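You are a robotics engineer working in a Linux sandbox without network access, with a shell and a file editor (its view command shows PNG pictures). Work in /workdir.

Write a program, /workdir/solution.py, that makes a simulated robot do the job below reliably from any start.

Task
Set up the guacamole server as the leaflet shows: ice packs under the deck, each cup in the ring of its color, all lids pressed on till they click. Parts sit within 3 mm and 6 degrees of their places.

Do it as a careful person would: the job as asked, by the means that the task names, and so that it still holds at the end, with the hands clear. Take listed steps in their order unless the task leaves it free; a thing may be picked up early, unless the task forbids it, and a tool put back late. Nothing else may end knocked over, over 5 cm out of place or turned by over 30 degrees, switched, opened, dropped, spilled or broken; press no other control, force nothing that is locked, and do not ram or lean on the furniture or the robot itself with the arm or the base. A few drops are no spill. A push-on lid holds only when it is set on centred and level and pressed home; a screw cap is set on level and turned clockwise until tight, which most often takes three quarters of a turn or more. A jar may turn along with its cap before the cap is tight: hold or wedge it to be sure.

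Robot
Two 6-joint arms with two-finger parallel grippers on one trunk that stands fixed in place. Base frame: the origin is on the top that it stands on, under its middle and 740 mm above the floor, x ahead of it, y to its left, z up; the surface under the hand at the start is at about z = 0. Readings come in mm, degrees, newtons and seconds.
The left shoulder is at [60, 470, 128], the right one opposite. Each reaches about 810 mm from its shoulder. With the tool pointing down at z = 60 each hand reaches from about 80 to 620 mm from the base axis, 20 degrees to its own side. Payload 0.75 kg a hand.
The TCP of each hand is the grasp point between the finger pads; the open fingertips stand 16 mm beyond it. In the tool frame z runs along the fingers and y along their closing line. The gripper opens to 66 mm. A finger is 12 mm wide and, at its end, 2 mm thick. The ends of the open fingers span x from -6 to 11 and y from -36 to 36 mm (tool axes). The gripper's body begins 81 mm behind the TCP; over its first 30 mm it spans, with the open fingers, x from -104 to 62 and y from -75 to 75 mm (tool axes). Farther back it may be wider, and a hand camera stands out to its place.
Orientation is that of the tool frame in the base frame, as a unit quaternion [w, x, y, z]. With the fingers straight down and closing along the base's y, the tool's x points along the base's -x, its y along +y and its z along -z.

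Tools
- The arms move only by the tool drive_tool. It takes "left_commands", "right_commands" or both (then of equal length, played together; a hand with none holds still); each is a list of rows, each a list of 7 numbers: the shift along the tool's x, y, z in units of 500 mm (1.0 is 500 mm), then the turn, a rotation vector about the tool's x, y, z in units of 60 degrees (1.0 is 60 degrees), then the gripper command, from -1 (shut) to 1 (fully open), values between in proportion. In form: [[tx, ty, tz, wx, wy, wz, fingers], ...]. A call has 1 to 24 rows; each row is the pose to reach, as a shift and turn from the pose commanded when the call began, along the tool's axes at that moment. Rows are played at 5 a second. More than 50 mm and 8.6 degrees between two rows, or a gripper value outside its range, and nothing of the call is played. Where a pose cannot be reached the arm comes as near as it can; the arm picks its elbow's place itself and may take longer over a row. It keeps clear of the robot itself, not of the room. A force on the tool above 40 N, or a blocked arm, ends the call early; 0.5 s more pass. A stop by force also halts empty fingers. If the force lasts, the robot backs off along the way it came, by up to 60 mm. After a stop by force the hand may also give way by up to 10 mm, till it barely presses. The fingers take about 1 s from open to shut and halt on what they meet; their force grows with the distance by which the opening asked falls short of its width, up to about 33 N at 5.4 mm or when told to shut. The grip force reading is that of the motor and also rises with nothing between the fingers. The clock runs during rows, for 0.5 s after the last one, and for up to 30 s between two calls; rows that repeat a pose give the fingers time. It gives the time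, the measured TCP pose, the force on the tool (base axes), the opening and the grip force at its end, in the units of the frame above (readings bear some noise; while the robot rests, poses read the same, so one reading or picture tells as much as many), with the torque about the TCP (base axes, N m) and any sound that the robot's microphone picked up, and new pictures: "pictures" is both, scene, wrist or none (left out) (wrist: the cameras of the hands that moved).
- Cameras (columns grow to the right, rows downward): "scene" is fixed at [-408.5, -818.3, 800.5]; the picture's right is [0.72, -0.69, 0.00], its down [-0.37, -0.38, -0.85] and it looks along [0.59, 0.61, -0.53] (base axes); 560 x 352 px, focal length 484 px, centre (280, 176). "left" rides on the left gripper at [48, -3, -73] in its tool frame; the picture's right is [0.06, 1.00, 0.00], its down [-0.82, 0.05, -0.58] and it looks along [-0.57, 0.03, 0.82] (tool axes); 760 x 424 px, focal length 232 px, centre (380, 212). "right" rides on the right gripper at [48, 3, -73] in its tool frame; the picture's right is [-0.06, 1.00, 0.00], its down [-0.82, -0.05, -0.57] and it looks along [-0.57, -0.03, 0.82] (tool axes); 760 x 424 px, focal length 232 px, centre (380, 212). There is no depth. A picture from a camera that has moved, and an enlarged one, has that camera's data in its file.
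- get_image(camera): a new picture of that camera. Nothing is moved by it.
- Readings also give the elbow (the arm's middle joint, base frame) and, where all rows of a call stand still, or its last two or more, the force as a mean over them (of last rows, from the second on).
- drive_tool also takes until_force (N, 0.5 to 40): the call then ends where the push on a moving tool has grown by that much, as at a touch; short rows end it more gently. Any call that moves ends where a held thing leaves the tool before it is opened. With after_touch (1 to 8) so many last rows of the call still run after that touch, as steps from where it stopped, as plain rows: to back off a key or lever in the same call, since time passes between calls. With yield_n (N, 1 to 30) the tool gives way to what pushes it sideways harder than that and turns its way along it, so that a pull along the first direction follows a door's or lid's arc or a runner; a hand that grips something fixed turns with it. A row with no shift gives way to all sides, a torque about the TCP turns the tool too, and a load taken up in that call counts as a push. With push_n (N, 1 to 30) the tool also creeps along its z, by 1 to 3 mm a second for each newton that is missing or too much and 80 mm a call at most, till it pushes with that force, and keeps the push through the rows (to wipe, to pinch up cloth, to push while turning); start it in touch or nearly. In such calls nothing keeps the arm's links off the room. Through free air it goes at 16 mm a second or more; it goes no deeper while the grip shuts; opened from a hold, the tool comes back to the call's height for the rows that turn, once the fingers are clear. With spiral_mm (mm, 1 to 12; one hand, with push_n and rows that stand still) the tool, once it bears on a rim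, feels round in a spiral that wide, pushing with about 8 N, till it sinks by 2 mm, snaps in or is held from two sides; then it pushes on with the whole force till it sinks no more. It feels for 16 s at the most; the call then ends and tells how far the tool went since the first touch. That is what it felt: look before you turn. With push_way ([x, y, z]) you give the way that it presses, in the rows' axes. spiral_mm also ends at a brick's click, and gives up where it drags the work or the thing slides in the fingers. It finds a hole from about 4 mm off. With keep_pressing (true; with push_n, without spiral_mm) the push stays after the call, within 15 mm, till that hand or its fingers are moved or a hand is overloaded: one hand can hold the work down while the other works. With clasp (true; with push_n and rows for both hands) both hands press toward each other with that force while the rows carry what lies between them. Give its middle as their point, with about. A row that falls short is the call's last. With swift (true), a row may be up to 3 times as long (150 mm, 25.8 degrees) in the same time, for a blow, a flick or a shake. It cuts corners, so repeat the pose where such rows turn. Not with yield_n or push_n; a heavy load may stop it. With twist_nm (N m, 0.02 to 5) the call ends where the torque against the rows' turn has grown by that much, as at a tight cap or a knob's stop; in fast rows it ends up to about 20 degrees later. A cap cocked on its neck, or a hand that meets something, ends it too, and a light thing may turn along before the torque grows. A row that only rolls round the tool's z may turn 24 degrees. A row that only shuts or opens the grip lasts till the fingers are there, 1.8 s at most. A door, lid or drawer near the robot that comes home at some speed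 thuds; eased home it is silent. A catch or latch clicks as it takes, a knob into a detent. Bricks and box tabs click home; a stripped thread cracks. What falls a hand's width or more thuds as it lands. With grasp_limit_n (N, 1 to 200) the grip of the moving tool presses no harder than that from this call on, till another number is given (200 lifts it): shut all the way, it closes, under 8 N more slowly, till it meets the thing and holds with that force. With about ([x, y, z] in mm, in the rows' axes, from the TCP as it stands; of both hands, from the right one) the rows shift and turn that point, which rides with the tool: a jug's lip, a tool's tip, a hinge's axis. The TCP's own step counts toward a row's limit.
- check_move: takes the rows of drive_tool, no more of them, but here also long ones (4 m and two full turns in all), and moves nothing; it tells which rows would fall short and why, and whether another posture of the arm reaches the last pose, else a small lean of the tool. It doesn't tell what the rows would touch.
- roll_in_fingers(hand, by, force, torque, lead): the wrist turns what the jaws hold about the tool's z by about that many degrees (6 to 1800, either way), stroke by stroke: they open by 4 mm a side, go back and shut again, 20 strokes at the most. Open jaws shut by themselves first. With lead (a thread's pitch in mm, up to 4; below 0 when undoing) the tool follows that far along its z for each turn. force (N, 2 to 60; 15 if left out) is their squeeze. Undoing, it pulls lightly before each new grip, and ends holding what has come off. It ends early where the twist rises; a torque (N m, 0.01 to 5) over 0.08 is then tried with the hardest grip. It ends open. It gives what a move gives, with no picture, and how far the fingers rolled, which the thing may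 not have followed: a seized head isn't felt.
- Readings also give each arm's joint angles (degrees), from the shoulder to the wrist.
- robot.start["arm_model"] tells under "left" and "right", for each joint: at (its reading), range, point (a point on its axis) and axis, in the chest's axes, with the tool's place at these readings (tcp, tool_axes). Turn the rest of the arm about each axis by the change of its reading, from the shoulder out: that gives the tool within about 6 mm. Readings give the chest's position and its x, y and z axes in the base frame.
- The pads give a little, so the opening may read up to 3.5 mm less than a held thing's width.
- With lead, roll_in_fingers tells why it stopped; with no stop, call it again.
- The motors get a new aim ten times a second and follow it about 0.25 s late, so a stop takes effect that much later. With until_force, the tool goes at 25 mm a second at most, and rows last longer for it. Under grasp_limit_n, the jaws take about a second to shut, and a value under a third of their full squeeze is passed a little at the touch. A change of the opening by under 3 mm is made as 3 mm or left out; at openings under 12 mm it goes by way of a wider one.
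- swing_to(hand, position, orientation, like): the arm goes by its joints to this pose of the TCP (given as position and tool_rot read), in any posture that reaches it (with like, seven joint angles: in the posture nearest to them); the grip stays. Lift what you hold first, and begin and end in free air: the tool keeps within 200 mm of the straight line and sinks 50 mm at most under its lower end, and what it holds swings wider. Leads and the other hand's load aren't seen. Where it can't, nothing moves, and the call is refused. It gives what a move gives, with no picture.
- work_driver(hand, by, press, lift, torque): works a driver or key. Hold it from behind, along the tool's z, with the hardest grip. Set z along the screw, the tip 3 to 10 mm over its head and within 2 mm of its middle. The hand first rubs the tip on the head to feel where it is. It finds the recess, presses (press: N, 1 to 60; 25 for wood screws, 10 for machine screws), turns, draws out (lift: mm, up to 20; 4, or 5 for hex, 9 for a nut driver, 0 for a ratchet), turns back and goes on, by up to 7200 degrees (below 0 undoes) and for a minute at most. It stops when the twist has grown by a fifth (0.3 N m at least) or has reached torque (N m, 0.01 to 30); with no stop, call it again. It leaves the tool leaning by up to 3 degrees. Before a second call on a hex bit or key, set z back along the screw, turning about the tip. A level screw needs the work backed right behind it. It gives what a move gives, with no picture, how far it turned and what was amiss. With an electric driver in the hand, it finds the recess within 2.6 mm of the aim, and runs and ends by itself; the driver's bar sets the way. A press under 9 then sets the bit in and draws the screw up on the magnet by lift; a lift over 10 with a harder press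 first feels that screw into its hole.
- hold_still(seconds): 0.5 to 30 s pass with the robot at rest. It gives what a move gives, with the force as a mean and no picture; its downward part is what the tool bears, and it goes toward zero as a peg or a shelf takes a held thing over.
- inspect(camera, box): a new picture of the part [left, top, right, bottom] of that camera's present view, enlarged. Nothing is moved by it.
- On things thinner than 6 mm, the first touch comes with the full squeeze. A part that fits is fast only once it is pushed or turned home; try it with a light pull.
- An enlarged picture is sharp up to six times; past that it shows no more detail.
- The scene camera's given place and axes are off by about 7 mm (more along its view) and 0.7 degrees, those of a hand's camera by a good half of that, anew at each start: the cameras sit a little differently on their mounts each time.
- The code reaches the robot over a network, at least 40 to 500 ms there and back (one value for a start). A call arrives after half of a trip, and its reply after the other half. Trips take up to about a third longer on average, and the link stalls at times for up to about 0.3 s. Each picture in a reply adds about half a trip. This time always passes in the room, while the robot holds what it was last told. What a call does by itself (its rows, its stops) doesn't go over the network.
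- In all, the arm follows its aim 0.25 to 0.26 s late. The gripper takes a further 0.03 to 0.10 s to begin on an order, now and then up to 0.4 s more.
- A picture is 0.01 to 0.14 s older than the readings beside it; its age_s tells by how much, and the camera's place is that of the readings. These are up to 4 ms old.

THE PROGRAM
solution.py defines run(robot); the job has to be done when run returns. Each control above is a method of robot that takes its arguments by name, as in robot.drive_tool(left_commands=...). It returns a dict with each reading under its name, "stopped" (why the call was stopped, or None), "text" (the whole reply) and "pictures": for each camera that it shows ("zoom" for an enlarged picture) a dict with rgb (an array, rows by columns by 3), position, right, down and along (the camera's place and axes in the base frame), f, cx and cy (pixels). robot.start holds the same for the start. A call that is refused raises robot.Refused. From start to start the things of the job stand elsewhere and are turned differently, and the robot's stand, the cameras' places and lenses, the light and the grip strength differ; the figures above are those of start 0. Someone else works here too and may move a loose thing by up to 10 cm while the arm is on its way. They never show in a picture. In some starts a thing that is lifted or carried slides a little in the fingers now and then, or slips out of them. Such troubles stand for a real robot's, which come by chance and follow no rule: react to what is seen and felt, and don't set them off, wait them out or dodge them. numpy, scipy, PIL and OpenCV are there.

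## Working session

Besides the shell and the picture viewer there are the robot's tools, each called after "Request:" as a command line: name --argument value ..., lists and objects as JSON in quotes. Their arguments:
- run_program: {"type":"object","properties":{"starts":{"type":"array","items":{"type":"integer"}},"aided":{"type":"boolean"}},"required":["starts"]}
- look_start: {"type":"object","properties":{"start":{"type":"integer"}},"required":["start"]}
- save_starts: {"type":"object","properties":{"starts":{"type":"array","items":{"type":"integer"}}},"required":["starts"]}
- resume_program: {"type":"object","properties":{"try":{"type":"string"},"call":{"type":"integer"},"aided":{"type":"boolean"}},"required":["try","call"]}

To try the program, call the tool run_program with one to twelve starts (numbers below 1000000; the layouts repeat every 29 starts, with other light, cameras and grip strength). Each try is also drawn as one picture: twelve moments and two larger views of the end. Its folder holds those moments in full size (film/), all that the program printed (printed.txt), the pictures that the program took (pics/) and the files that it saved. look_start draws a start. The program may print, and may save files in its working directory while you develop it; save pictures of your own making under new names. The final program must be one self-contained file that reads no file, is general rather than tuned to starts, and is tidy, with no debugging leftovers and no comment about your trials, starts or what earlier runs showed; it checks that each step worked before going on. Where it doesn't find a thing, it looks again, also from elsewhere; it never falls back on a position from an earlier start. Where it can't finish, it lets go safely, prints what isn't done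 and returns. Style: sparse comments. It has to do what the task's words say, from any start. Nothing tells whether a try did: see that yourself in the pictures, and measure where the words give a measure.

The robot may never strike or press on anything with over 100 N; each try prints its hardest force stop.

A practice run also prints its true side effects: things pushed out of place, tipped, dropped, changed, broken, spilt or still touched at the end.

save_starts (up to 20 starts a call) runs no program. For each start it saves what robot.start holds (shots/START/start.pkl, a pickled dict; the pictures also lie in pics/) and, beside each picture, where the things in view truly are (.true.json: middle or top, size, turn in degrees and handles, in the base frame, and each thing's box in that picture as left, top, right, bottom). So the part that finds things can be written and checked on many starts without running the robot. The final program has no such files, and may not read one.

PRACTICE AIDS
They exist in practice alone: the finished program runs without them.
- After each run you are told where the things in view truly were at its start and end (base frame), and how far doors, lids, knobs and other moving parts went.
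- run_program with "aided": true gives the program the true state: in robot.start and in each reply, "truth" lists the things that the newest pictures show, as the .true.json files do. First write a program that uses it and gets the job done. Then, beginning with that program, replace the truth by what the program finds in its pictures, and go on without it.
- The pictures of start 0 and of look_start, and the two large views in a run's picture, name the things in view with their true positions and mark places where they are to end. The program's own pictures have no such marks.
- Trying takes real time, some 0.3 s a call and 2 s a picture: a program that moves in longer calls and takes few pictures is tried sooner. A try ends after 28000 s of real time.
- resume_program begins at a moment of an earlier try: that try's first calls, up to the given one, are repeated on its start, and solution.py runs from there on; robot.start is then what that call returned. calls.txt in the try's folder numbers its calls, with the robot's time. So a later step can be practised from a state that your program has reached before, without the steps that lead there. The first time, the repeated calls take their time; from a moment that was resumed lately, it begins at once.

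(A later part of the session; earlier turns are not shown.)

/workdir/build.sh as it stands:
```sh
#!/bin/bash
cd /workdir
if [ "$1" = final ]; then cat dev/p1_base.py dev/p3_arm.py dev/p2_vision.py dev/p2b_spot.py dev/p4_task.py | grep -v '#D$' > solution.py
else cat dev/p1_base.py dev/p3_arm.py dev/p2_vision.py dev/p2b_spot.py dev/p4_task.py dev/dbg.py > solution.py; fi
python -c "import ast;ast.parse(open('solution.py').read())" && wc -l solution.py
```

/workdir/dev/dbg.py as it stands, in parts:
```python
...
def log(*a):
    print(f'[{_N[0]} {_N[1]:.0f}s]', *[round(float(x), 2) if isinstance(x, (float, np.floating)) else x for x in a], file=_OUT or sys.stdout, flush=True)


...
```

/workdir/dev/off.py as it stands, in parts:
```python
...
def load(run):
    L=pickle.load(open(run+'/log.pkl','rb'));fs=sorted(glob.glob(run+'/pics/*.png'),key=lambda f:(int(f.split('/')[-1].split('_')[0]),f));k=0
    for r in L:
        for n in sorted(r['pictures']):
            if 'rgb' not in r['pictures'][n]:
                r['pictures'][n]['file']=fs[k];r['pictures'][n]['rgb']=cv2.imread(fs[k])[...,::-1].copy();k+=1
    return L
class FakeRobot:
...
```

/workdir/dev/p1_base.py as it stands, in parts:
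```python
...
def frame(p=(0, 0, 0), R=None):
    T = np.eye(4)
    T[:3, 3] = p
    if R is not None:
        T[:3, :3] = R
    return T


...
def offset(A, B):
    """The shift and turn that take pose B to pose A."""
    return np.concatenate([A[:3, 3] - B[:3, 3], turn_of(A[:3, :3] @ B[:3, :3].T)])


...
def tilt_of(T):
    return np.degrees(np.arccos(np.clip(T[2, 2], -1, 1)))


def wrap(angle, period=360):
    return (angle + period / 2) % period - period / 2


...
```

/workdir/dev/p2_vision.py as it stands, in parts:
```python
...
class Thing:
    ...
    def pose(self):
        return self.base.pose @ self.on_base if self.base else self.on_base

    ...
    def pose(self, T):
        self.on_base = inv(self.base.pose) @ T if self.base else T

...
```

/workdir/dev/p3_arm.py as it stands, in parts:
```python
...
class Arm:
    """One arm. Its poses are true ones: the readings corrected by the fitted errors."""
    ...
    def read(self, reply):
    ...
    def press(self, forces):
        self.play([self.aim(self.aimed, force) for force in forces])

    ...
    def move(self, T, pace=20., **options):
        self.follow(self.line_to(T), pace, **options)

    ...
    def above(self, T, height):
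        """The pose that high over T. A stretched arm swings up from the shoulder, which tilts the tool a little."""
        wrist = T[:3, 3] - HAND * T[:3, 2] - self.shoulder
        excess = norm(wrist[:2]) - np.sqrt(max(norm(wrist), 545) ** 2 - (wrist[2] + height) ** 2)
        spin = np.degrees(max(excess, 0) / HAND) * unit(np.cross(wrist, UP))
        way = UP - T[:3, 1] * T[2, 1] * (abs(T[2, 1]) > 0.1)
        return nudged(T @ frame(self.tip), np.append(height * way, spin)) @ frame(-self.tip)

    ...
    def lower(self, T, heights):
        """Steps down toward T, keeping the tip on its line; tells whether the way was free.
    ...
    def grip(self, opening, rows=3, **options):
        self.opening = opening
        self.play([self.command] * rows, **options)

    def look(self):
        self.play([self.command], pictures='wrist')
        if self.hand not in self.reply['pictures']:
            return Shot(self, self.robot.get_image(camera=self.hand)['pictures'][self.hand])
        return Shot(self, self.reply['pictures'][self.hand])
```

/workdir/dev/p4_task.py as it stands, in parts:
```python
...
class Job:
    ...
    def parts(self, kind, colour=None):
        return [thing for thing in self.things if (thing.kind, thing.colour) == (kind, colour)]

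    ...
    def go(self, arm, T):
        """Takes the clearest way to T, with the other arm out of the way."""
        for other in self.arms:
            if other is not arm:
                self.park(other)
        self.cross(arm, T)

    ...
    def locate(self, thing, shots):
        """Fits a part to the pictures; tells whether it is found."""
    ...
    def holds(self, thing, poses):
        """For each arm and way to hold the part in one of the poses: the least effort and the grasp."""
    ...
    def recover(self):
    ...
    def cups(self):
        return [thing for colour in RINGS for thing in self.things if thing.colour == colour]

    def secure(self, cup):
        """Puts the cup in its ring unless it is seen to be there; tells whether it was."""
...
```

```bash
cd /workdir && cat > dev/seg.py <<'E'
import sys,re,pickle
run,a,b=sys.argv[1],int(sys.argv[2]),int(sys.argv[3]);names=sys.argv[4:]
L=pickle.load(open(f'/workdir/runs/{run}/log.pkl','rb'));lines=open(f'/workdir/runs/{run}/log.txt').read().splitlines()
import numpy as np
for i in range(a,b+1):
    r=L[i];h=[x[:-9] for x in r['call'][1] if x.endswith('commands')]
    if names and h:
        h=h[0];p=r[h+'_position'];o=[]
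        for n in names:
            c=[t for t in r['truth'] or [] if n in t['name']]
            if c: t=min(c,key=lambda t:np.linalg.norm(np.subtract(t['centre'],p)));o.append(f"{n} {[int(x) for x in t['centre']]} y{t['yaw']:.0f} t{t['tilt']}")
        print(i,h[0],p,'F',r[h+'_ft_force'],'w',r[h+'_gripper_width'],*o)
    for l in lines:
        if l.startswith(f'[{i} '): print('   ',re.sub(' +',' ',l)[:200])
E
python dev/seg.py 025_start35 296 318 lid; for a in "025_start10 378 380" "025_start10 425 427" "025_start13 320 322" "025_start38 385 387" "025_start36 52 55"; do python dev/seg.py $a; done; grep -h -B7 'met something' runs/025*/log.txt | grep 'plan\|locate' | sed 's/  */ /g'
```

```text
296 r [470.3, -114.5, 69.6] F [1.5, 1.3, 3.2] w 39.8 lid [467, -105, 11] y-111 t0
297 r [470.3, -113.8, 53.7] F [2.8, 1.6, 3.0] w 39.8 lid [467, -105, 11] y-111 t0
    [297 629s] miss 28.7 [-1. 0.56 -0.99 0.17 -0.02 0.14] [2.8 1.6 3. ]
298 r [470.2, -113.3, 42.0] F [0.3, 0.1, 3.9] w 39.8 lid [467, -105, 11] y-111 t0
    [298 632s] miss 16.7 [-0.9 0.15 -1.27 0.17 -0.02 0.17] [0.3 0.1 3.9]
299 r [468.4, -112.7, 27.6] F [-0.4, -0.4, 2.7] w 39.8 lid [467, -105, 11] y-111 t0
    [299 634s] miss 4 [ 0.87 -0.34 0.43 0.1 -0.26 -0.25] [-0.4 -0.4 2.7]
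300 r [468.7, -112.4, 25.3] F [-0.2, 0.1, 4.8] w 39.8 lid [467, -105, 11] y-111 t0
    [300 635s] miss 0 [ 0.57 -0.63 -1.28 0.07 -0.15 -0.25] [-0.2 0.1 4.8]
301 r [469.4, -113.0, 25.4] F [-3.4, -2.8, 5.1] w 14.3 lid [467, -105, 11] y-112 t0
    [301 637s] gripped lid 14.3 [ 0.17 0.01 1.42 -0.02 0.03 0.16]
302 r [468.4, -114.4, 56.8] F [0.1, 0.0, -7.2] w 14.3 lid [466, -106, 42] y-112 t0
    [302 639s] TRUE in hand lid [ 4.8 0.4 18.1] tilt 0 [466.0, -106.0, 42.0] w 14.3
303 r [468.6, -114.4, 57.6] F [0.8, -0.2, -6.9] w 14.3 lid [466, -106, 43] y-112 t0
    [303 640s] in hand lid 0.87 [-0.6 -0.1 -0.6 0. 0.2 -0. ] err [ 1. -0.1 0.2] tilt 0 0.5
    [303 640s] route right 3.25 [357.97 53.7 134. ] [415.6 -23.92 130. ] 
304 r [356.8, 40.1, 128.8] F [-7.4, -13.5, -3.0] w 14.3 lid [352, 52, 115] y-82 t4
305 r [356.8, 40.2, 128.9] F [-5.8, -10.6, -3.0] w 14.3 lid [352, 52, 115] y-82 t4
    [305 645s] in hand lid 0.82 [ 0. 0.1 0.1 -0. 0.1 0. ] err [ 0.6 0.6 -0.2] tilt 4 3.1
    [305 645s] locate deck 0.93 [-0. -0.2 -0. -0. -0. 0. ] err [ 0.6 -0.1 -0.9] tilt 0 0.2
306 r [356.5, 41.0, 117.5] F [-7.3, -11.8, -1.7] w 14.3 lid [352, 53, 103] y-81 t3
    [306 647s] miss 26 [ 1.61 0.25 -0.29 0.09 -0.16 -0.16] [ -7.3 -11.8 -1.7]
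307 r [358.0, 40.5, 108.9] F [-7.5, -12.2, -1.4] w 14.3 lid [353, 52, 94] y-82 t2
    [307 648s] miss 18 [0.1 1.14 0.52 0.18 0.21 0.13] [ -7.5 -12.2 -1.4]
308 r [358.4, 41.2, 103.3] F [-7.5, -11.0, -1.6] w 14.3 lid [354, 52, 88] y-82 t1
    [308 650s] miss 12 [-0.18 0.66 0.26 0.13 0.18 0.18] [ -7.5 -11. -1.6]
309 r [358.8, 42.7, 94.0] F [-7.2, -13.7, -0.4] w 14.3 lid [354, 54, 79] y-81 t0
310 r [358.9, 43.0, 93.9] F [-4.6, -9.8, 6.3] w 14.3 lid [354, 54, 79] y-81 t0
    [310 653s] down lid [ 0.4 0.7 2.1 0.2 -0.3 0.1] F [-4.6 -9.8 6.3]
311 r [358.9, 42.9, 93.8] F [6.0, 9.5, 16.9] w 14.3 lid [354, 54, 79] y-82 t0
    [311 655s] press 10 [ 0.42 0.62 2.05 0.25 -0.12 0.1 ] [ 6. 9.5 16.9]
312 r [358.9, 42.9, 93.8] F [-2.4, -4.9, 15.5] w 14.3 lid [354, 54, 79] y-82 t0
    [312 656s] press 13 [ 0.42 0.63 2.03 0.18 -0.01 0.06] [-2.4 -4.9 15.5]
313 r [359.0, 42.6, 92.9] F [5.2, 9.0, 21.9] w 14.3 lid [354, 54, 78] y-81 t0
    [313 658s] TEXT heard: snap
    [313 658s] press 16 [ 0.54 0.34 1.08 -0.04 0.11 0.16] [ 5.2 9. 21.9]
314 r [359.0, 42.9, 92.8] F [-2.4, -5.7, 4.9] w 14.3 lid [354, 54, 78] y-81 t0
315 r [359.6, 43.3, 92.8] F [0.8, -0.2, 2.9] w 14.3 lid [355, 54, 78] y-81 t0
316 r [360.5, 42.2, 96.3] F [-8.2, -14.6, -2.7] w 19.5 lid [355, 54, 78] y-85 t0
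    [316 662s] stopped right stopped in row 1 (right hand): the force on the tool passed its limit at 64 N (the readings are from after the stop); the commanded pose is now the measured one
    [316 662s] TROUBLE the right hand was stopped: stopped in row 1 (right hand): the force on the tool passed its limit at 64 N (the readings are from after the stop); the commanded pose is now the measu
317 r [361.3, 42.0, 96.0] F [0.5, 2.2, 0.4] w 39.5 lid [357, 55, 78] y-95 t0
318 r [360.4, 42.8, 142.0] F [6.0, 9.2, -2.0] w 39.5 lid [357, 55, 78] y-95 t0
    [378 834s] miss 16.7 [-0.74 -0.27 -0.77 -0.1 0.13 -0.16] [0.9 1.4 3.4]
    [379 837s] miss 4 [-0.34 0.64 -0.26 0.05 0.23 0.34] [0.9 0.1 4.8]
    [380 838s] miss 0 [-0.53 0.54 -2.86 0.04 0.2 0.18] [ 0.4 -2. 17.8]
    [380 838s] TROUBLE the fingers met something above the lid
    [425 927s] miss 16.7 [ 0.53 -0.25 -0.62 -0.32 -0.19 -0.25] [-0.8 1.6 4.7]
    [426 929s] miss 4 [-0.12 0.44 -1. 0.12 0.2 0.48] [0.7 0.8 3.9]
    [427 931s] miss 0 [-0.54 -0.03 -3.57 -0.19 0.32 0.1 ] [ 2.3 -4.4 28. ]
    [427 931s] TROUBLE the fingers met something above the lid
    [320 649s] miss 16.7 [ 0.15 -0.16 -1.32 0.1 -0.07 -0.34] [ 1.5 -0.2 3.9]
    [321 651s] miss 4 [ 0.08 -0.69 -0.8 -0.02 -0.11 -0. ] [0.5 1.1 4.1]
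    [322 652s] miss 0 [-0.83 -1.15 -2.51 -0.07 0.12 -0.06] [-1.2 -0.3 14.7]
    [322 652s] TROUBLE the fingers met something above the lid
    [385 683s] miss 16.7 [ 0.42 -1.25 -1.13 0.03 0.01 -0.01] [0.1 1.3 5. ]
    [386 685s] miss 4 [-0.49 -0.23 -0.84 0.03 0.01 -0.07] [0.9 1.1 5.6]
    [387 686s] miss 0 [-0.74 -0.06 -3.82 0.06 0.18 0.02] [-1.1 -3.3 31.9]
    [387 686s] TROUBLE the fingers met something above the lid
    [53 149s] locate pack 1.0 [-0.6 -0.3 0.3 0.1 0. -0. ] err [0.1 0.8 0.3] tilt 0 0.1
    [53 149s] route left 0.0 [475.28 41.36 70.83] [476.22 31.84 76.84] 
    [55 152s] miss 30 [ -2.25 2.55 -12.32 1.41 0.8 0. ] [-7.4 7.5 0.7]
    [55 152s] TROUBLE the fingers met something above the pack
[375 829s] locate lid 0.94 [ 0.2 1. 0. -0. -0. 0. ] err [-0.3 -0.6 -0.5] tilt 0 0.0
[422 922s] locate lid 0.98 [ 0.2 1.8 -0.2 -0. -0. 0. ] err [-2.4 0.3 -0.7] tilt 0 0.0
[317 644s] locate lid 0.91 [ 0.6 0.6 -0.1 -0. 0. -0. ] err [ 0.5 -0.2 -0.6] tilt 0 0.0
[50 138s] plan pack [476.43 38.2 ] direct 17.66 best 17.66 left 10.0 False
[53 149s] locate pack 1.0 [-0.6 -0.3 0.3 0.1 0. -0. ] err [0.1 0.8 0.3] tilt 0 0.1
[382 678s] locate lid 0.98 [ 2.5 3.2 0. -0. -0. 0. ] err [ 0.1 1.1 -0.5] tilt 0 0.0
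```

```bash
cd /workdir && cat > tmp/t11.py <<'E'
exec(open('dev/off.py').read())
import re
rows=[]
for r in sorted(sum([glob.glob(f'runs/{a}*') for a in sys.argv[1:]],[])):
    L=pickle.load(open(r+'/log.pkl','rb'));lines=open(r+'/log.txt').read().splitlines();cal=pickle.load(open(r+'/cal.pkl','rb'))
    arms={h:Arm(FakeRobot(L),h) for h in('left','right')}
    for a,(e,m) in zip(arms.values(),cal[0]): a.errors,a.mount=e,m
    for k,l in enumerate(lines[:-1]):
        if 'miss 0 ' in l and lines[k+1].count(' lid'):
            i=int(l[1:].split()[0]);h=[x[:-9] for x in L[i]['call'][1] if x.endswith('commands')][0];a=arms[h];a.read(L[i])
            n=lambda l:[float(x) for x in re.findall(r'-?\d+\.?\d*',l.split('miss')[1])]
            m,p=n(l),n(lines[k-1])
            rows.append((norm(a.pose[:2,3]-a.shoulder[:2]),r[5:8]+r[14:],h[0],a.q.round().astype(int).tolist(),round(180-tilt_of(a.pose)),p[3],m[3],round(m[-1]-p[-1],1)))
for r in sorted(rows): print(round(r[0]),*r[1:],'  <<<'*(r[-1]>3))
E
python tmp/t11.py 020 021 025
```

```text
169 02535 r [38, -13, 148, 1, 59, 7] 10 -1.1 -1.29 3.7   <<<
169 02112 l [-51, -13, 148, 0, 59, 7] 10 -0.32 -0.61 1.8 
183 02510 r [84, -18, 151, 3, 49, -36] 0 -0.37 -2.19 18.4   <<<
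184 02536 r [37, -10, 145, 0, 58, -8] 10 -0.69 -1.95 15.8   <<<
187 0202 r [79, -17, 150, 1, 47, 5] 0 -1.24 -0.78 10.3   <<<
187 0204 r [71, -16, 150, -2, 47, -5] 0 0.45 -2.36 23.5   <<<
187 02510 r [83, -17, 151, 3, 49, -47] 0 -1.0 -3.57 24.1   <<<
190 0203 r [78, -16, 150, 1, 47, 5] 0 -0.6 -1.34 6.3   <<<
191 02115 r [42, -16, 150, -2, 45, -6] 0 0.61 -1.07 9.3   <<<
195 02538 r [76, -14, 148, -4, 47, -3] 0 -0.84 -3.82 26.3   <<<
195 02538 r [78, -14, 148, -4, 47, 2] 0 -0.82 -1.94 10.7   <<<
202 02513 r [79, -14, 148, -4, 47, 2] 0 -0.77 -1.95 15.5   <<<
234 0218 r [69, 12, 123, 1, 76, 4] 30 -0.3 -0.75 -0.1 
238 0215 r [32, -7, 140, 4, 46, 3] 0 0.53 -2.05 11.8   <<<
250 0200 r [46, -5, 139, 0, 46, -28] 0 -0.93 -1.34 3.6   <<<
258 0203 r [58, -3, 137, 1, 48, 0] 0 -0.38 -2.0 9.9   <<<
273 02122 r [78, -7, 141, 0, 38, 21] 10 -0.47 -1.55 4.9   <<<
294 02510 r [39, 8, 123, -1, 62, -14] 10 -0.26 -2.86 13.0   <<<
297 02510 r [38, 8, 122, -1, 62, -14] 10 0.03 -1.12 5.3   <<<
306 02513 r [61, -6, 142, -4, 25, -1] 20 0.92 -2.1 8.4   <<<
313 02511 r [62, 5, 126, 0, 50, 5] 0 -0.39 -2.48 11.7   <<<
323 02536 r [86, 1, 132, 2, 40, -4] 10 0.22 -2.08 3.2   <<<
333 0218 l [-78, 8, 122, 0, 51, -4] 0 -0.53 -0.3 -0.4 
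334 02115 r [44, 8, 122, -2, 49, -35] 0 -0.33 -1.0 4.0   <<<
346 0203 r [42, 1, 133, 4, 26, -3] 20 -0.99 -2.45 2.5 
349 02513 r [30, 1, 134, 4, 27, -18] 20 -1.02 -2.11 1.6 
350 02513 r [32, 5, 126, 0, 40, -18] 10 -0.8 -2.51 10.6   <<<
373 02510 r [63, 5, 128, 1, 29, 10] 20 -0.96 -3.09 6.9   <<<
386 0204 r [56, 8, 125, 1, 28, -7] 20 -0.66 -0.84 0.2 
388 02535 r [9, 16, 109, -1, 58, -50] 0 -0.42 -1.67 4.0   <<<
390 02115 r [9, 17, 108, -2, 54, -39] 0 -0.72 -1.4 4.8   <<<
391 0200 r [76, 17, 108, 0, 55, 0] 0 0.12 -0.49 -0.7 
391 0200 r [76, 17, 108, 1, 55, 0] 0 -0.01 -1.11 2.0 
392 0200 r [76, 17, 108, 0, 55, 0] 0 -1.32 -0.63 6.3   <<<
392 0200 r [76, 17, 107, 0, 55, 0] 0 -0.88 -1.19 2.0 
392 0200 r [76, 17, 108, 0, 55, 0] 0 -0.01 -0.71 4.2   <<<
392 0200 r [76, 17, 108, 0, 55, 0] 0 -0.69 -0.9 0.8 
396 02115 l [-69, 13, 115, -2, 41, 9] 10 -1.35 -0.85 -0.7 
398 02511 l [-80, 19, 105, -1, 55, 22] 0 -0.6 -1.42 0.6 
423 02538 l [-80, 22, 99, 0, 55, -61] 0 0.53 -1.83 6.4   <<<
430 02536 l [-81, 23, 98, 2, 60, -62] 0 -0.65 -1.25 4.3   <<<
432 0203 r [15, 24, 97, 2, 60, 3] 0 0.27 -1.96 4.4   <<<
434 02122 r [22, 25, 95, -5, 64, 101] 10 -0.52 -2.4 3.5   <<<
444 0204 r [30, 21, 103, -1, 47, -2] 10 -0.78 -1.7 2.3 
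446 0202 l [-78, 25, 93, 1, 62, -3] 0 -0.59 -0.69 4.3   <<<
447 0200 r [40, 21, 102, 1, 47, -6] 10 0.02 -0.78 1.5 
447 02112 l [-26, 29, 89, 8, 71, -122] 10 -0.21 -1.01 1.6 
448 02535 r [26, 21, 102, 0, 50, -3] 10 -0.32 -1.6 3.2   <<<
448 0203 l [-78, 29, 89, -12, 66, -59] 10 0.76 -1.42 2.6 
469 02511 r [15, 36, 75, 0, 79, 3] 10 -1.13 -2.12 2.7 
475 0215 r [33, 31, 84, 4, 65, -11] 0 -0.48 -1.75 6.0   <<<
479 0215 r [19, 32, 82, 4, 65, 21] 0 0.33 -1.88 4.3   <<<
489 02510 r [34, 28, 91, 2, 55, 10] 10 -0.36 -3.29 6.5   <<<
496 0200 r [26, 35, 78, 0, 68, -3] 0 -0.43 -0.44 2.4 
500 02536 r [8, 35, 77, 2, 71, -7] 0 -0.55 -2.53 3.3   <<<
501 02122 r [51, 29, 87, 5, 55, 5] 10 -0.11 -1.72 4.0   <<<
506 02510 l [-49, 36, 76, 1, 68, -4] 1 0.13 -1.07 4.9   <<<
516 0218 l [-66, 46, 58, 4, 86, 22] 10 1.45 -0.24 -1.9 
516 02538 r [20, 33, 82, -2, 56, -14] 10 -1.29 -3.17 3.2   <<<
525 0204 r [20, 40, 68, 9, 71, -90] 10 -0.62 -1.42 2.7 
525 02112 r [63, 24, 101, -1, 26, 7] 30 0.24 -1.29 -0.1 
526 02112 l [-62, 40, 68, -2, 76, -3] 0 -0.22 -1.21 6.6   <<<
528 02115 r [43, 41, 67, -2, 71, 85] 0 0.51 -0.7 4.7   <<<
533 02535 l [-82, 42, 65, 0, 73, -21] 0 -0.92 -0.81 -0.8 
534 0218 r [33, 30, 89, -5, 43, 2] 20 -0.61 -2.01 0.9 
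538 02511 l [-84, 44, 61, -1, 74, -26] 0 -1.01 -0.86 0.0 
545 0215 l [-84, 45, 60, 3, 72, -23] 1 0.53 -1.35 0.1 
547 02122 l [-48, 44, 61, -1, 74, -5] 1 -3.44 -1.86 -0.7 
550 02536 r [45, 39, 70, -1, 64, 15] 10 0.5 -1.89 0.9 
554 02535 r [43, 34, 81, -7, 49, 17] 20 0.43 -1.28 2.1 
558 02112 l [-65, 48, 54, -1, 82, -6] 0 -0.67 -2.72 1.3 
558 0200 l [-72, 49, 52, 0, 78, 153] 0 -0.14 -0.13 0.3 
562 02513 r [43, 31, 90, 14, 32, -33] 30 -0.64 -2.57 2.9 
567 02511 l [-45, 42, 64, -1, 62, -2] 10 -0.52 -1.21 2.4 
568 02122 l [-85, 51, 47, 0, 81, -12] 0 1.24 -0.66 3.6   <<<
570 0215 r [49, 46, 57, -4, 70, 52] 10 0.41 -1.98 2.9 
581 0202 l [-48, 46, 56, 7, 70, -36] 10 0.32 -1.32 0.2 
587 02112 l [-54, 47, 56, 0, 71, -10] 10 -0.54 -1.6 1.2 
590 02513 r [13, 47, 55, 0, 69, -20] 10 -1.62 -3.34 1.9 
606 0204 l [-51, 53, 44, 2, 71, 7] 10 -0.77 -0.94 1.3 
613 0200 l [-50, 55, 40, 1, 74, -6] 10 -1.93 -0.24 1.0 
623 02538 l [-52, 48, 54, -3, 54, 13] 20 -1.8 -2.38 1.5 
630 0218 l [-71, 50, 51, -2, 59, 4] 20 -0.3 -1.28 -0.3 
637 0202 r [28, 52, 47, 2, 62, -2] 20 1.55 -1.01 0.9 
645 02538 l [-86, 47, 60, -2, 40, 8] 30 -3.33 -2.83 -0.9 
659 0202 l [-80, 50, 53, -6, 48, 12] 30 -2.54 -1.44 0.3 
675 02112 r [39, 54, 46, 7, 52, -7] 30 -1.66 -1.43 0.4 
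```

```bash
cd /workdir && cat > tmp/exp1.py <<'E'
def experiment(job, robot):
    rng = np.random.default_rng(1); deck = job.parts('deck')[0]; seen = {}
    def check(tag, cup):
        bad = []
        for t in robot.calls[-1]['truth'] or []:
            if t['name'].endswith(' cup'):
                o = seen.get(t['name']); seen[t['name']] = t
                if o and not t['name'].startswith(cup.colour) and (abs(wrap(o['yaw'] - t['yaw'])) > 3 or t['tilt'] > 3): bad.append((t['name'], wrap(o['yaw'] - t['yaw']), t['tilt']))
        if bad: log('EVENT', tag, cup.colour, bad)
        return any(b[2] > 10 for b in bad)
    for block in range(15):
        cup = job.cups()[block % 5]
        for c in job.cups() if any(t['tilt'] > 10 for t in seen.values()) else [cup]: job.secure(c)
        seen.clear()
        (arm, *_), (_, grasp) = min(job.holds(cup, [cup.pose]).items(), key=lambda kv: kv[1][0])
        arm.opening = 26
        for k in range(27):
            v = 'ABC'[k % 3]
            try:
                if k % 9 == 0:
                    job.go(arm, arm.above(cup.pose @ grasp, 50)); job.locate(deck, [arm.look()]); arm.lower(cup.pose @ grasp, (30, 16, 9))
                T = frame((*rng.uniform(-1, 1, 2), 4.5 if v == 'C' else -0.7)) @ cup.pose @ grasp
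                arm.move(T, 4); check(v + ' down', cup)
                arm.grip(0, 3); check(v + ' grip', cup)
                arm.press([5, 12, 18, 18, 8, 3, 0]); check(v + ' press', cup)
                if v == 'B': arm.move(arm.above(T, 4), 4); check(v + ' raise', cup)
                log('trial', v, offset(arm.pose, T)[:3], arm.force)
                arm.grip(25, 3); out = check(v + ' open', cup)
                arm.move(arm.above(T, 9), 5)
                if out: break
            except Trouble as e:
                log('EVENT stop', v, str(e)[-140:-80]); check(v + ' stop', cup); job.recover(); break
experiment(job, robot)
E
python dev/resume.py 025_start35 442 "$(cat tmp/exp1.py)"
```

```text
1479 solution.py
```

Request:
resume_program --try "025_start35" --call 442 --aided true

```text
start 35: the program ran to its end; ended at 5209 s after 2430 calls; force stops 1, the hardest at 64 N; side effects: none; picture: runs/026_start35/film.png
truly, at the start (base frame, mm): ice tub middle [307.0, -20.0, 25.0], turned -90.0 degrees; ice pack middle [511.0, 305.0, 10.0], turned -62.0 degrees; ice pack middle [443.0, 139.0, 10.0], turned 2.0 degrees; cup deck middle [168.0, 268.0, 18.0], turned -127.0 degrees; green cup middle [149.0, 56.0, 23.0], turned 17.0 degrees; red cup middle [342.0, -391.0, 23.0], turned -175.0 degrees; purple cup middle [154.0, -252.0, 23.0], turned -69.0 degrees; yellow cup middle [51.0, -182.0, 23.0], turned 145.0 degrees; white cup middle [300.0, -280.0, 23.0], turned -150.0 degrees; cup lid middle [467.0, -105.0, 11.0], turned -111.0 degrees; cup lid middle [136.0, -57.0, 11.0], turned 96.0 degrees; cup lid middle [175.0, -366.0, 11.0], turned -118.0 degrees; cup lid middle [430.0, -411.0, 11.0], turned -170.0 degrees; cup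 lid middle [450.0, -272.0, 11.0], turned -53.0 degrees; tall glass middle [427.0, -498.0, 45.0], turned -90.0 degrees; guacamole server leaflet middle [633.0, -20.0, 133.0], turned -90.0 degrees
truly, at the end (base frame, mm): ice tub middle [308.0, -17.0, 25.0], turned -90.0 degrees; cup deck middle [307.0, -16.0, 61.0], turned -90.0 degrees; green cup middle [354.0, -17.0, 51.0], turned 101.0 degrees; red cup middle [353.0, 56.0, 51.0], turned -12.0 degrees; purple cup middle [353.0, -88.0, 51.0], turned -171.0 degrees; yellow cup middle [273.0, 57.0, 51.0], turned 145.0 degrees; white cup middle [274.0, -88.0, 51.0], turned -90.0 degrees; cup lid middle [353.0, 56.0, 78.0], turned -84.0 degrees; cup lid middle [273.0, 57.0, 78.0], turned 122.0 degrees; cup lid middle [353.0, -88.0, 78.0], turned -84.0 degrees; cup lid middle [274.0, -88.0, 78.0], turned -155.0 degrees; cup lid middle [354.0, -17.0, 78.0], turned -29.0 degrees; pit collar middle [254.0, -493.0, 12.0], turned -90.0 degrees; tall glass middle [342.0, -580.0, 45.0], turned -90.0 degrees; pit collar middle [342.0, -493.0, 12.0], turned -90.0 degrees; tall glass middle [427.0, -498.0, 45.0], turned -90.0 degrees
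```

```bash
cd /workdir; grep EVENT runs/026_start35/log.txt | cut -c1-200; grep -c trial runs/026_start35/log.txt; grep trial runs/026_start35/log.txt | sed -n '1,6p;100,105p'; python dev/seg.py 021_start22 312 323 lid 'purple cup' | grep -v miss;  python dev/seg.py 020_start4 377 385 lid | grep -v miss
```

```text
405
[13 918s] trial A [-0.11  0.03  0.72] [-5.3 -7.1  2.2]
[19 928s] trial B [-0.89 -1.65  1.84] [-2.3 -2.4 -6. ]
[24 936s] trial C [-0.31 -0.19  0.21] [-1.7 -1.8  0.4]
[29 946s] trial A [-0.61  0.11  1.25] [-2.9 -2.8  5.2]
[35 956s] trial B [-0.75 -0.83  0.98] [ 1.8  2.3 -6. ]
[40 964s] trial C [-0.57 -0.34 -2.03] [-0.4 -0.3  2.6]
[604 1970s] trial A [0.66 0.29 0.86] [-1.6 -3.6  3.5]
[610 1980s] trial B [-0.24 -0.62  3.03] [-1.1 -1.9 -6.5]
[615 1988s] trial C [ 0.75  0.15 -1.18] [0.7 3.5 4.9]
[620 1997s] trial A [-0.61  0.37  0.73] [-0.2 -0.5  7. ]
[626 2008s] trial B [-0.81 -1.22  2.54] [-0.8  0.9 -4. ]
[631 2016s] trial C [-0.13 -0.36 -2.83] [-0.2 -1.   2.2]
312 r [116.6, 98.6, 113.3] F [-2.4, -15.4, -2.1] w 14.3 lid [111, 108, 96] y-36 t2 purple cup [112, 107, 51] y41 t0
313 r [116.7, 99.8, 109.6] F [0.6, 3.6, 3.1] w 14.3 lid [111, 109, 92] y-36 t2 purple cup [112, 107, 51] y41 t0
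314 r [116.8, 98.7, 97.0] F [-1.4, -7.1, 1.2] w 14.3 lid [111, 107, 79] y-36 t1 purple cup [111, 107, 51] y41 t0
315 r [117.5, 98.7, 96.5] F [-1.9, -12.4, 3.8] w 14.3 lid [112, 107, 79] y-36 t0 purple cup [111, 107, 51] y41 t0
    [315 727s] down lid [ 0.8 -0.8 1.6 -0.3 -0.4 -0.3] F [ -1.9 -12.4 3.8]
316 r [117.5, 98.8, 96.1] F [-2.2, -10.0, 11.6] w 14.3 lid [112, 107, 79] y-36 t1 purple cup [112, 107, 51] y41 t0
    [316 728s] press 10 [ 0.74 -0.63 1.31 -0.38 -0.82 -0.3 ] [ -2.2 -10. 11.6]
317 r [117.5, 98.8, 95.5] F [-1.7, -0.1, 16.7] w 14.3 lid [112, 107, 78] y-36 t1 purple cup [112, 107, 51] y41 t0
    [317 730s] press 13 [ 0.71 -0.59 0.82 -0.4 -1.16 -0.07] [-1.7 -0.1 16.7]
318 r [117.5, 98.6, 95.3] F [-4.0, -9.0, 15.5] w 14.3 lid [112, 107, 78] y-36 t1 purple cup [112, 107, 51] y41 t0
    [318 732s] press 16 [ 0.74 -0.79 0.6 -0.57 -1.17 0.08] [-4. -9. 15.5]
319 r [117.2, 98.8, 94.6] F [0.1, 8.5, 24.3] w 14.4 lid [112, 107, 78] y-36 t0 purple cup [112, 107, 51] y40 t0
    [319 733s] TEXT heard: snap
    [319 733s] press 19 [ 0.37 -0.54 0.05 -0.39 -1.47 -0.16] [ 0.1 8.5 24.3]
320 r [117.4, 98.7, 95.1] F [-1.0, -8.1, 3.7] w 14.3 lid [112, 107, 78] y-36 t0 purple cup [112, 107, 51] y40 t0
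321 r [117.4, 98.7, 95.1] F [-2.1, -16.0, -3.4] w 14.3 lid [112, 107, 78] y-36 t0 purple cup [112, 107, 51] y40 t0
322 r [118.8, 99.4, 95.3] F [-0.1, 3.8, 2.9] w 24.2 lid [112, 107, 78] y-33 t0 purple cup [112, 107, 51] y44 t0
    [322 738s] TEXT heard: thud
323 r [117.8, 97.9, 115.5] F [1.5, 16.1, -0.8] w 24.2 lid [112, 107, 78] y-33 t0 purple cup [112, 107, 51] y44 t0
    [323 740s] route right 31.64 [109.55 65.87 197.82] [111.58 86.06 159.31] ODD
377 r [354.8, 29.2, 98.9] F [11.5, 19.9, 3.0] w 14.4 lid [353, 30, 86] y-10 t1
378 r [356.1, 30.0, 91.8] F [1.3, 4.9, 6.2] w 14.4 lid [354, 31, 79] y-10 t1
379 r [356.1, 29.7, 91.6] F [-5.8, -11.1, 5.5] w 14.4 lid [354, 30, 79] y-9 t1
    [379 666s] down lid [ 0.3 0.1 1. -0.2 -0.5 0.2] F [ -5.8 -11.1 5.5]
380 r [356.1, 29.4, 91.1] F [3.1, 3.5, 17.3] w 14.4 lid [354, 30, 78] y-9 t1
    [380 667s] press 12 lid [ 0.3 -0.2 0.5 -0.4 -0.5 0.3] F [ 3.1 3.5 17.3]
381 r [356.0, 29.3, 90.5] F [8.2, 15.0, 25.9] w 14.4 lid [353, 30, 78] y-9 t0
    [381 668s] TEXT heard: snap
    [381 668s] press 18 lid [ 0.2 -0.3 -0.1 -0.2 -0.4 0.7] F [ 8.2 15. 25.9]
382 r [355.8, 29.5, 90.6] F [-6.8, -10.8, 2.3] w 14.4 lid [353, 30, 78] y-9 t0
383 r [355.9, 29.7, 90.6] F [2.3, 6.7, 7.6] w 14.4 lid [354, 30, 78] y-9 t0
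384 r [354.2, 30.0, 92.4] F [-7.2, -11.9, -2.8] w 24.3 lid [355, 29, 78] y-7 t0
385 r [355.3, 30.8, 118.1] F [9.0, 14.1, 0.5] w 24.3 lid [355, 29, 78] y-7 t0
    [385 674s] route right 3.25 [327.87 -9.76 199.02] [339.63 10.2 159.37]
```

```bash
cd /workdir && cat > solution.py <<'E'
def show(r):
    print(r['stopped'], r['right_position'], r['right_gripper_width'], [(t['yaw'], t['centre'][2]) for t in r.get('truth') or [] if t['name'].endswith(' cup')])
def run(robot):
    show(robot.drive_tool(right_commands=[[0, 0, 0, 0, 0, 0, -1]] * 7))
    show(robot.drive_tool(right_commands=[[0, 0, 0, 0, 0, 0, 24.3 / 33 - 1]] * 4))
E
```

```text
(no output)
```

Request:
resume_program --try "025_start35" --call 315 --aided true

```text
start 35: the program ran to its end; ended at 664 s after 2 calls; force stops 1, the hardest at 40 N; side effects: none; picture: runs/027_start35/film.png
truly, at the start (base frame, mm): ice tub middle [307.0, -20.0, 25.0], turned -90.0 degrees; ice pack middle [511.0, 305.0, 10.0], turned -62.0 degrees; ice pack middle [443.0, 139.0, 10.0], turned 2.0 degrees; cup deck middle [168.0, 268.0, 18.0], turned -127.0 degrees; green cup middle [149.0, 56.0, 23.0], turned 17.0 degrees; red cup middle [342.0, -391.0, 23.0], turned -175.0 degrees; purple cup middle [154.0, -252.0, 23.0], turned -69.0 degrees; yellow cup middle [51.0, -182.0, 23.0], turned 145.0 degrees; white cup middle [300.0, -280.0, 23.0], turned -150.0 degrees; cup lid middle [467.0, -105.0, 11.0], turned -111.0 degrees; cup lid middle [136.0, -57.0, 11.0], turned 96.0 degrees; cup lid middle [175.0, -366.0, 11.0], turned -118.0 degrees; cup lid middle [430.0, -411.0, 11.0], turned -170.0 degrees; cup lid middle [450.0, -272.0, 11.0], turned -53.0 degrees; tall glass middle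 [427.0, -498.0, 45.0], turned -90.0 degrees; guacamole server leaflet middle [633.0, -20.0, 133.0], turned -90.0 degrees
truly, at the end (base frame, mm): ice tub middle [309.0, -19.0, 25.0], turned -90.0 degrees; ice pack middle [310.0, 37.0, 16.0], turned -91.0 degrees; ice pack middle [308.0, -74.0, 17.0], turned -90.0 degrees; cup deck middle [308.0, -19.0, 60.0], turned -90.0 degrees; green cup middle [355.0, -20.0, 53.0], turned 67.0 degrees; red cup middle [354.0, 53.0, 51.0], turned -12.0 degrees; purple cup middle [353.0, -92.0, 52.0], turned -112.0 degrees; yellow cup middle [276.0, 54.0, 53.0], turned -175.0 degrees; white cup middle [274.0, -92.0, 55.0], turned -170.0 degrees; cup lid middle [354.0, 53.0, 78.0], turned -84.0 degrees; cup lid middle [136.0, -57.0, 11.0], turned 96.0 degrees; cup lid middle [175.0, -366.0, 11.0], turned -118.0 degrees; cup lid middle [430.0, -411.0, 11.0], turned -170.0 degrees; cup lid middle [450.0, -272.0, 11.0], turned -53.0 degrees; guacamole server leaflet middle [633.0, -20.0, 133.0], turned -90.0 degrees
None [359.6, 43.4, 92.8] 14.3 [(3.0, 51.0), (-10.0, 51.0), (-84.0, 51.0), (115.0, 51.0), (-136.0, 51.0)]
stopped in row 1 (right hand): the force on the tool passed its limit at 40 N (the readings are from after the stop); the commanded pose is now the measured one [360.5, 45.4, 96.4] 20.3 [(27.0, 56.0), (-12.0, 51.0), (-102.0, 52.0), (169.0, 59.0), (-146.0, 64.0)]
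```

```bash
cd /workdir && cat > solution.py <<'E'
def show(r):
    print(r['stopped'], r['right_position'], r['right_gripper_width'], r['right_ft_force'], [(t['yaw'], t['centre'][2]) for t in r.get('truth') or [] if t['name'].endswith(' cup')])
def run(robot):
    from scipy.spatial.transform import Rotation as R
    w,x,y,z=robot.start['right_tool_rot'];up=R.from_quat([x,y,z,w]).as_matrix()[2]
    show(robot.drive_tool(right_commands=[[*(up*k/500).tolist(), 0, 0, 0, -1] for k in (2,4)]))
    show(robot.drive_tool(right_commands=[[0, 0, 0, 0, 0, 0, 24.3 / 33 - 1]] * 4))
    show(robot.drive_tool(right_commands=[[*(up*k/500).tolist(), 0, 0, 0, 24.3 / 33 - 1] for k in (2,4)]))
E
```

```text
(no output)
```

Request:
resume_program --try "025_start35" --call 315 --aided true

```text
start 35: the program ran to its end; ended at 666 s after 3 calls; force stops 0; side effects: none; picture: runs/028_start35/film.png
truly, at the start (base frame, mm): ice tub middle [307.0, -20.0, 25.0], turned -90.0 degrees; ice pack middle [511.0, 305.0, 10.0], turned -62.0 degrees; ice pack middle [443.0, 139.0, 10.0], turned 2.0 degrees; cup deck middle [168.0, 268.0, 18.0], turned -127.0 degrees; green cup middle [149.0, 56.0, 23.0], turned 17.0 degrees; red cup middle [342.0, -391.0, 23.0], turned -175.0 degrees; purple cup middle [154.0, -252.0, 23.0], turned -69.0 degrees; yellow cup middle [51.0, -182.0, 23.0], turned 145.0 degrees; white cup middle [300.0, -280.0, 23.0], turned -150.0 degrees; cup lid middle [467.0, -105.0, 11.0], turned -111.0 degrees; cup lid middle [136.0, -57.0, 11.0], turned 96.0 degrees; cup lid middle [175.0, -366.0, 11.0], turned -118.0 degrees; cup lid middle [430.0, -411.0, 11.0], turned -170.0 degrees; cup lid middle [450.0, -272.0, 11.0], turned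 -53.0 degrees; tall glass middle [427.0, -498.0, 45.0], turned -90.0 degrees; guacamole server leaflet middle [633.0, -20.0, 133.0], turned -90.0 degrees
truly, at the end (base frame, mm): ice tub middle [307.0, -19.0, 25.0], turned -90.0 degrees; cup deck middle [307.0, -18.0, 61.0], turned -90.0 degrees; green cup middle [353.0, -19.0, 51.0], turned 3.0 degrees; red cup middle [355.0, 54.0, 51.0], turned -10.0 degrees; purple cup middle [352.0, -91.0, 51.0], turned -84.0 degrees; yellow cup middle [275.0, 55.0, 51.0], turned 115.0 degrees; white cup middle [274.0, -90.0, 51.0], turned -136.0 degrees; cup lid middle [355.0, 54.0, 78.0], turned -82.0 degrees; cup lid middle [136.0, -57.0, 11.0], turned 96.0 degrees; cup lid middle [175.0, -366.0, 11.0], turned -118.0 degrees; cup lid middle [450.0, -272.0, 11.0], turned -53.0 degrees; guacamole server leaflet middle [633.0, -20.0, 133.0], turned -90.0 degrees; lever rod middle [377.0, 726.0, 7.0], turned 90.0 degrees; squeezer head middle [270.0, 844.0, 41.0], turned -90.0 degrees
None [359.6, 43.4, 92.8] 14.3 [-2.7, -4.1, -1.6] [(3.0, 51.0), (-10.0, 51.0), (-84.0, 51.0), (115.0, 51.0), (-136.0, 51.0)]
None [359.4, 43.3, 92.8] 24.4 [-4.7, -7.6, -2.7] [(3.0, 51.0), (-10.0, 51.0), (-84.0, 51.0), (115.0, 51.0), (-136.0, 51.0)]
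None [359.0, 42.9, 94.7] 24.4 [-5.4, -10.7, -3.7] [(3.0, 51.0), (-10.0, 51.0), (-84.0, 51.0), (115.0, 51.0), (-136.0, 51.0)]
```

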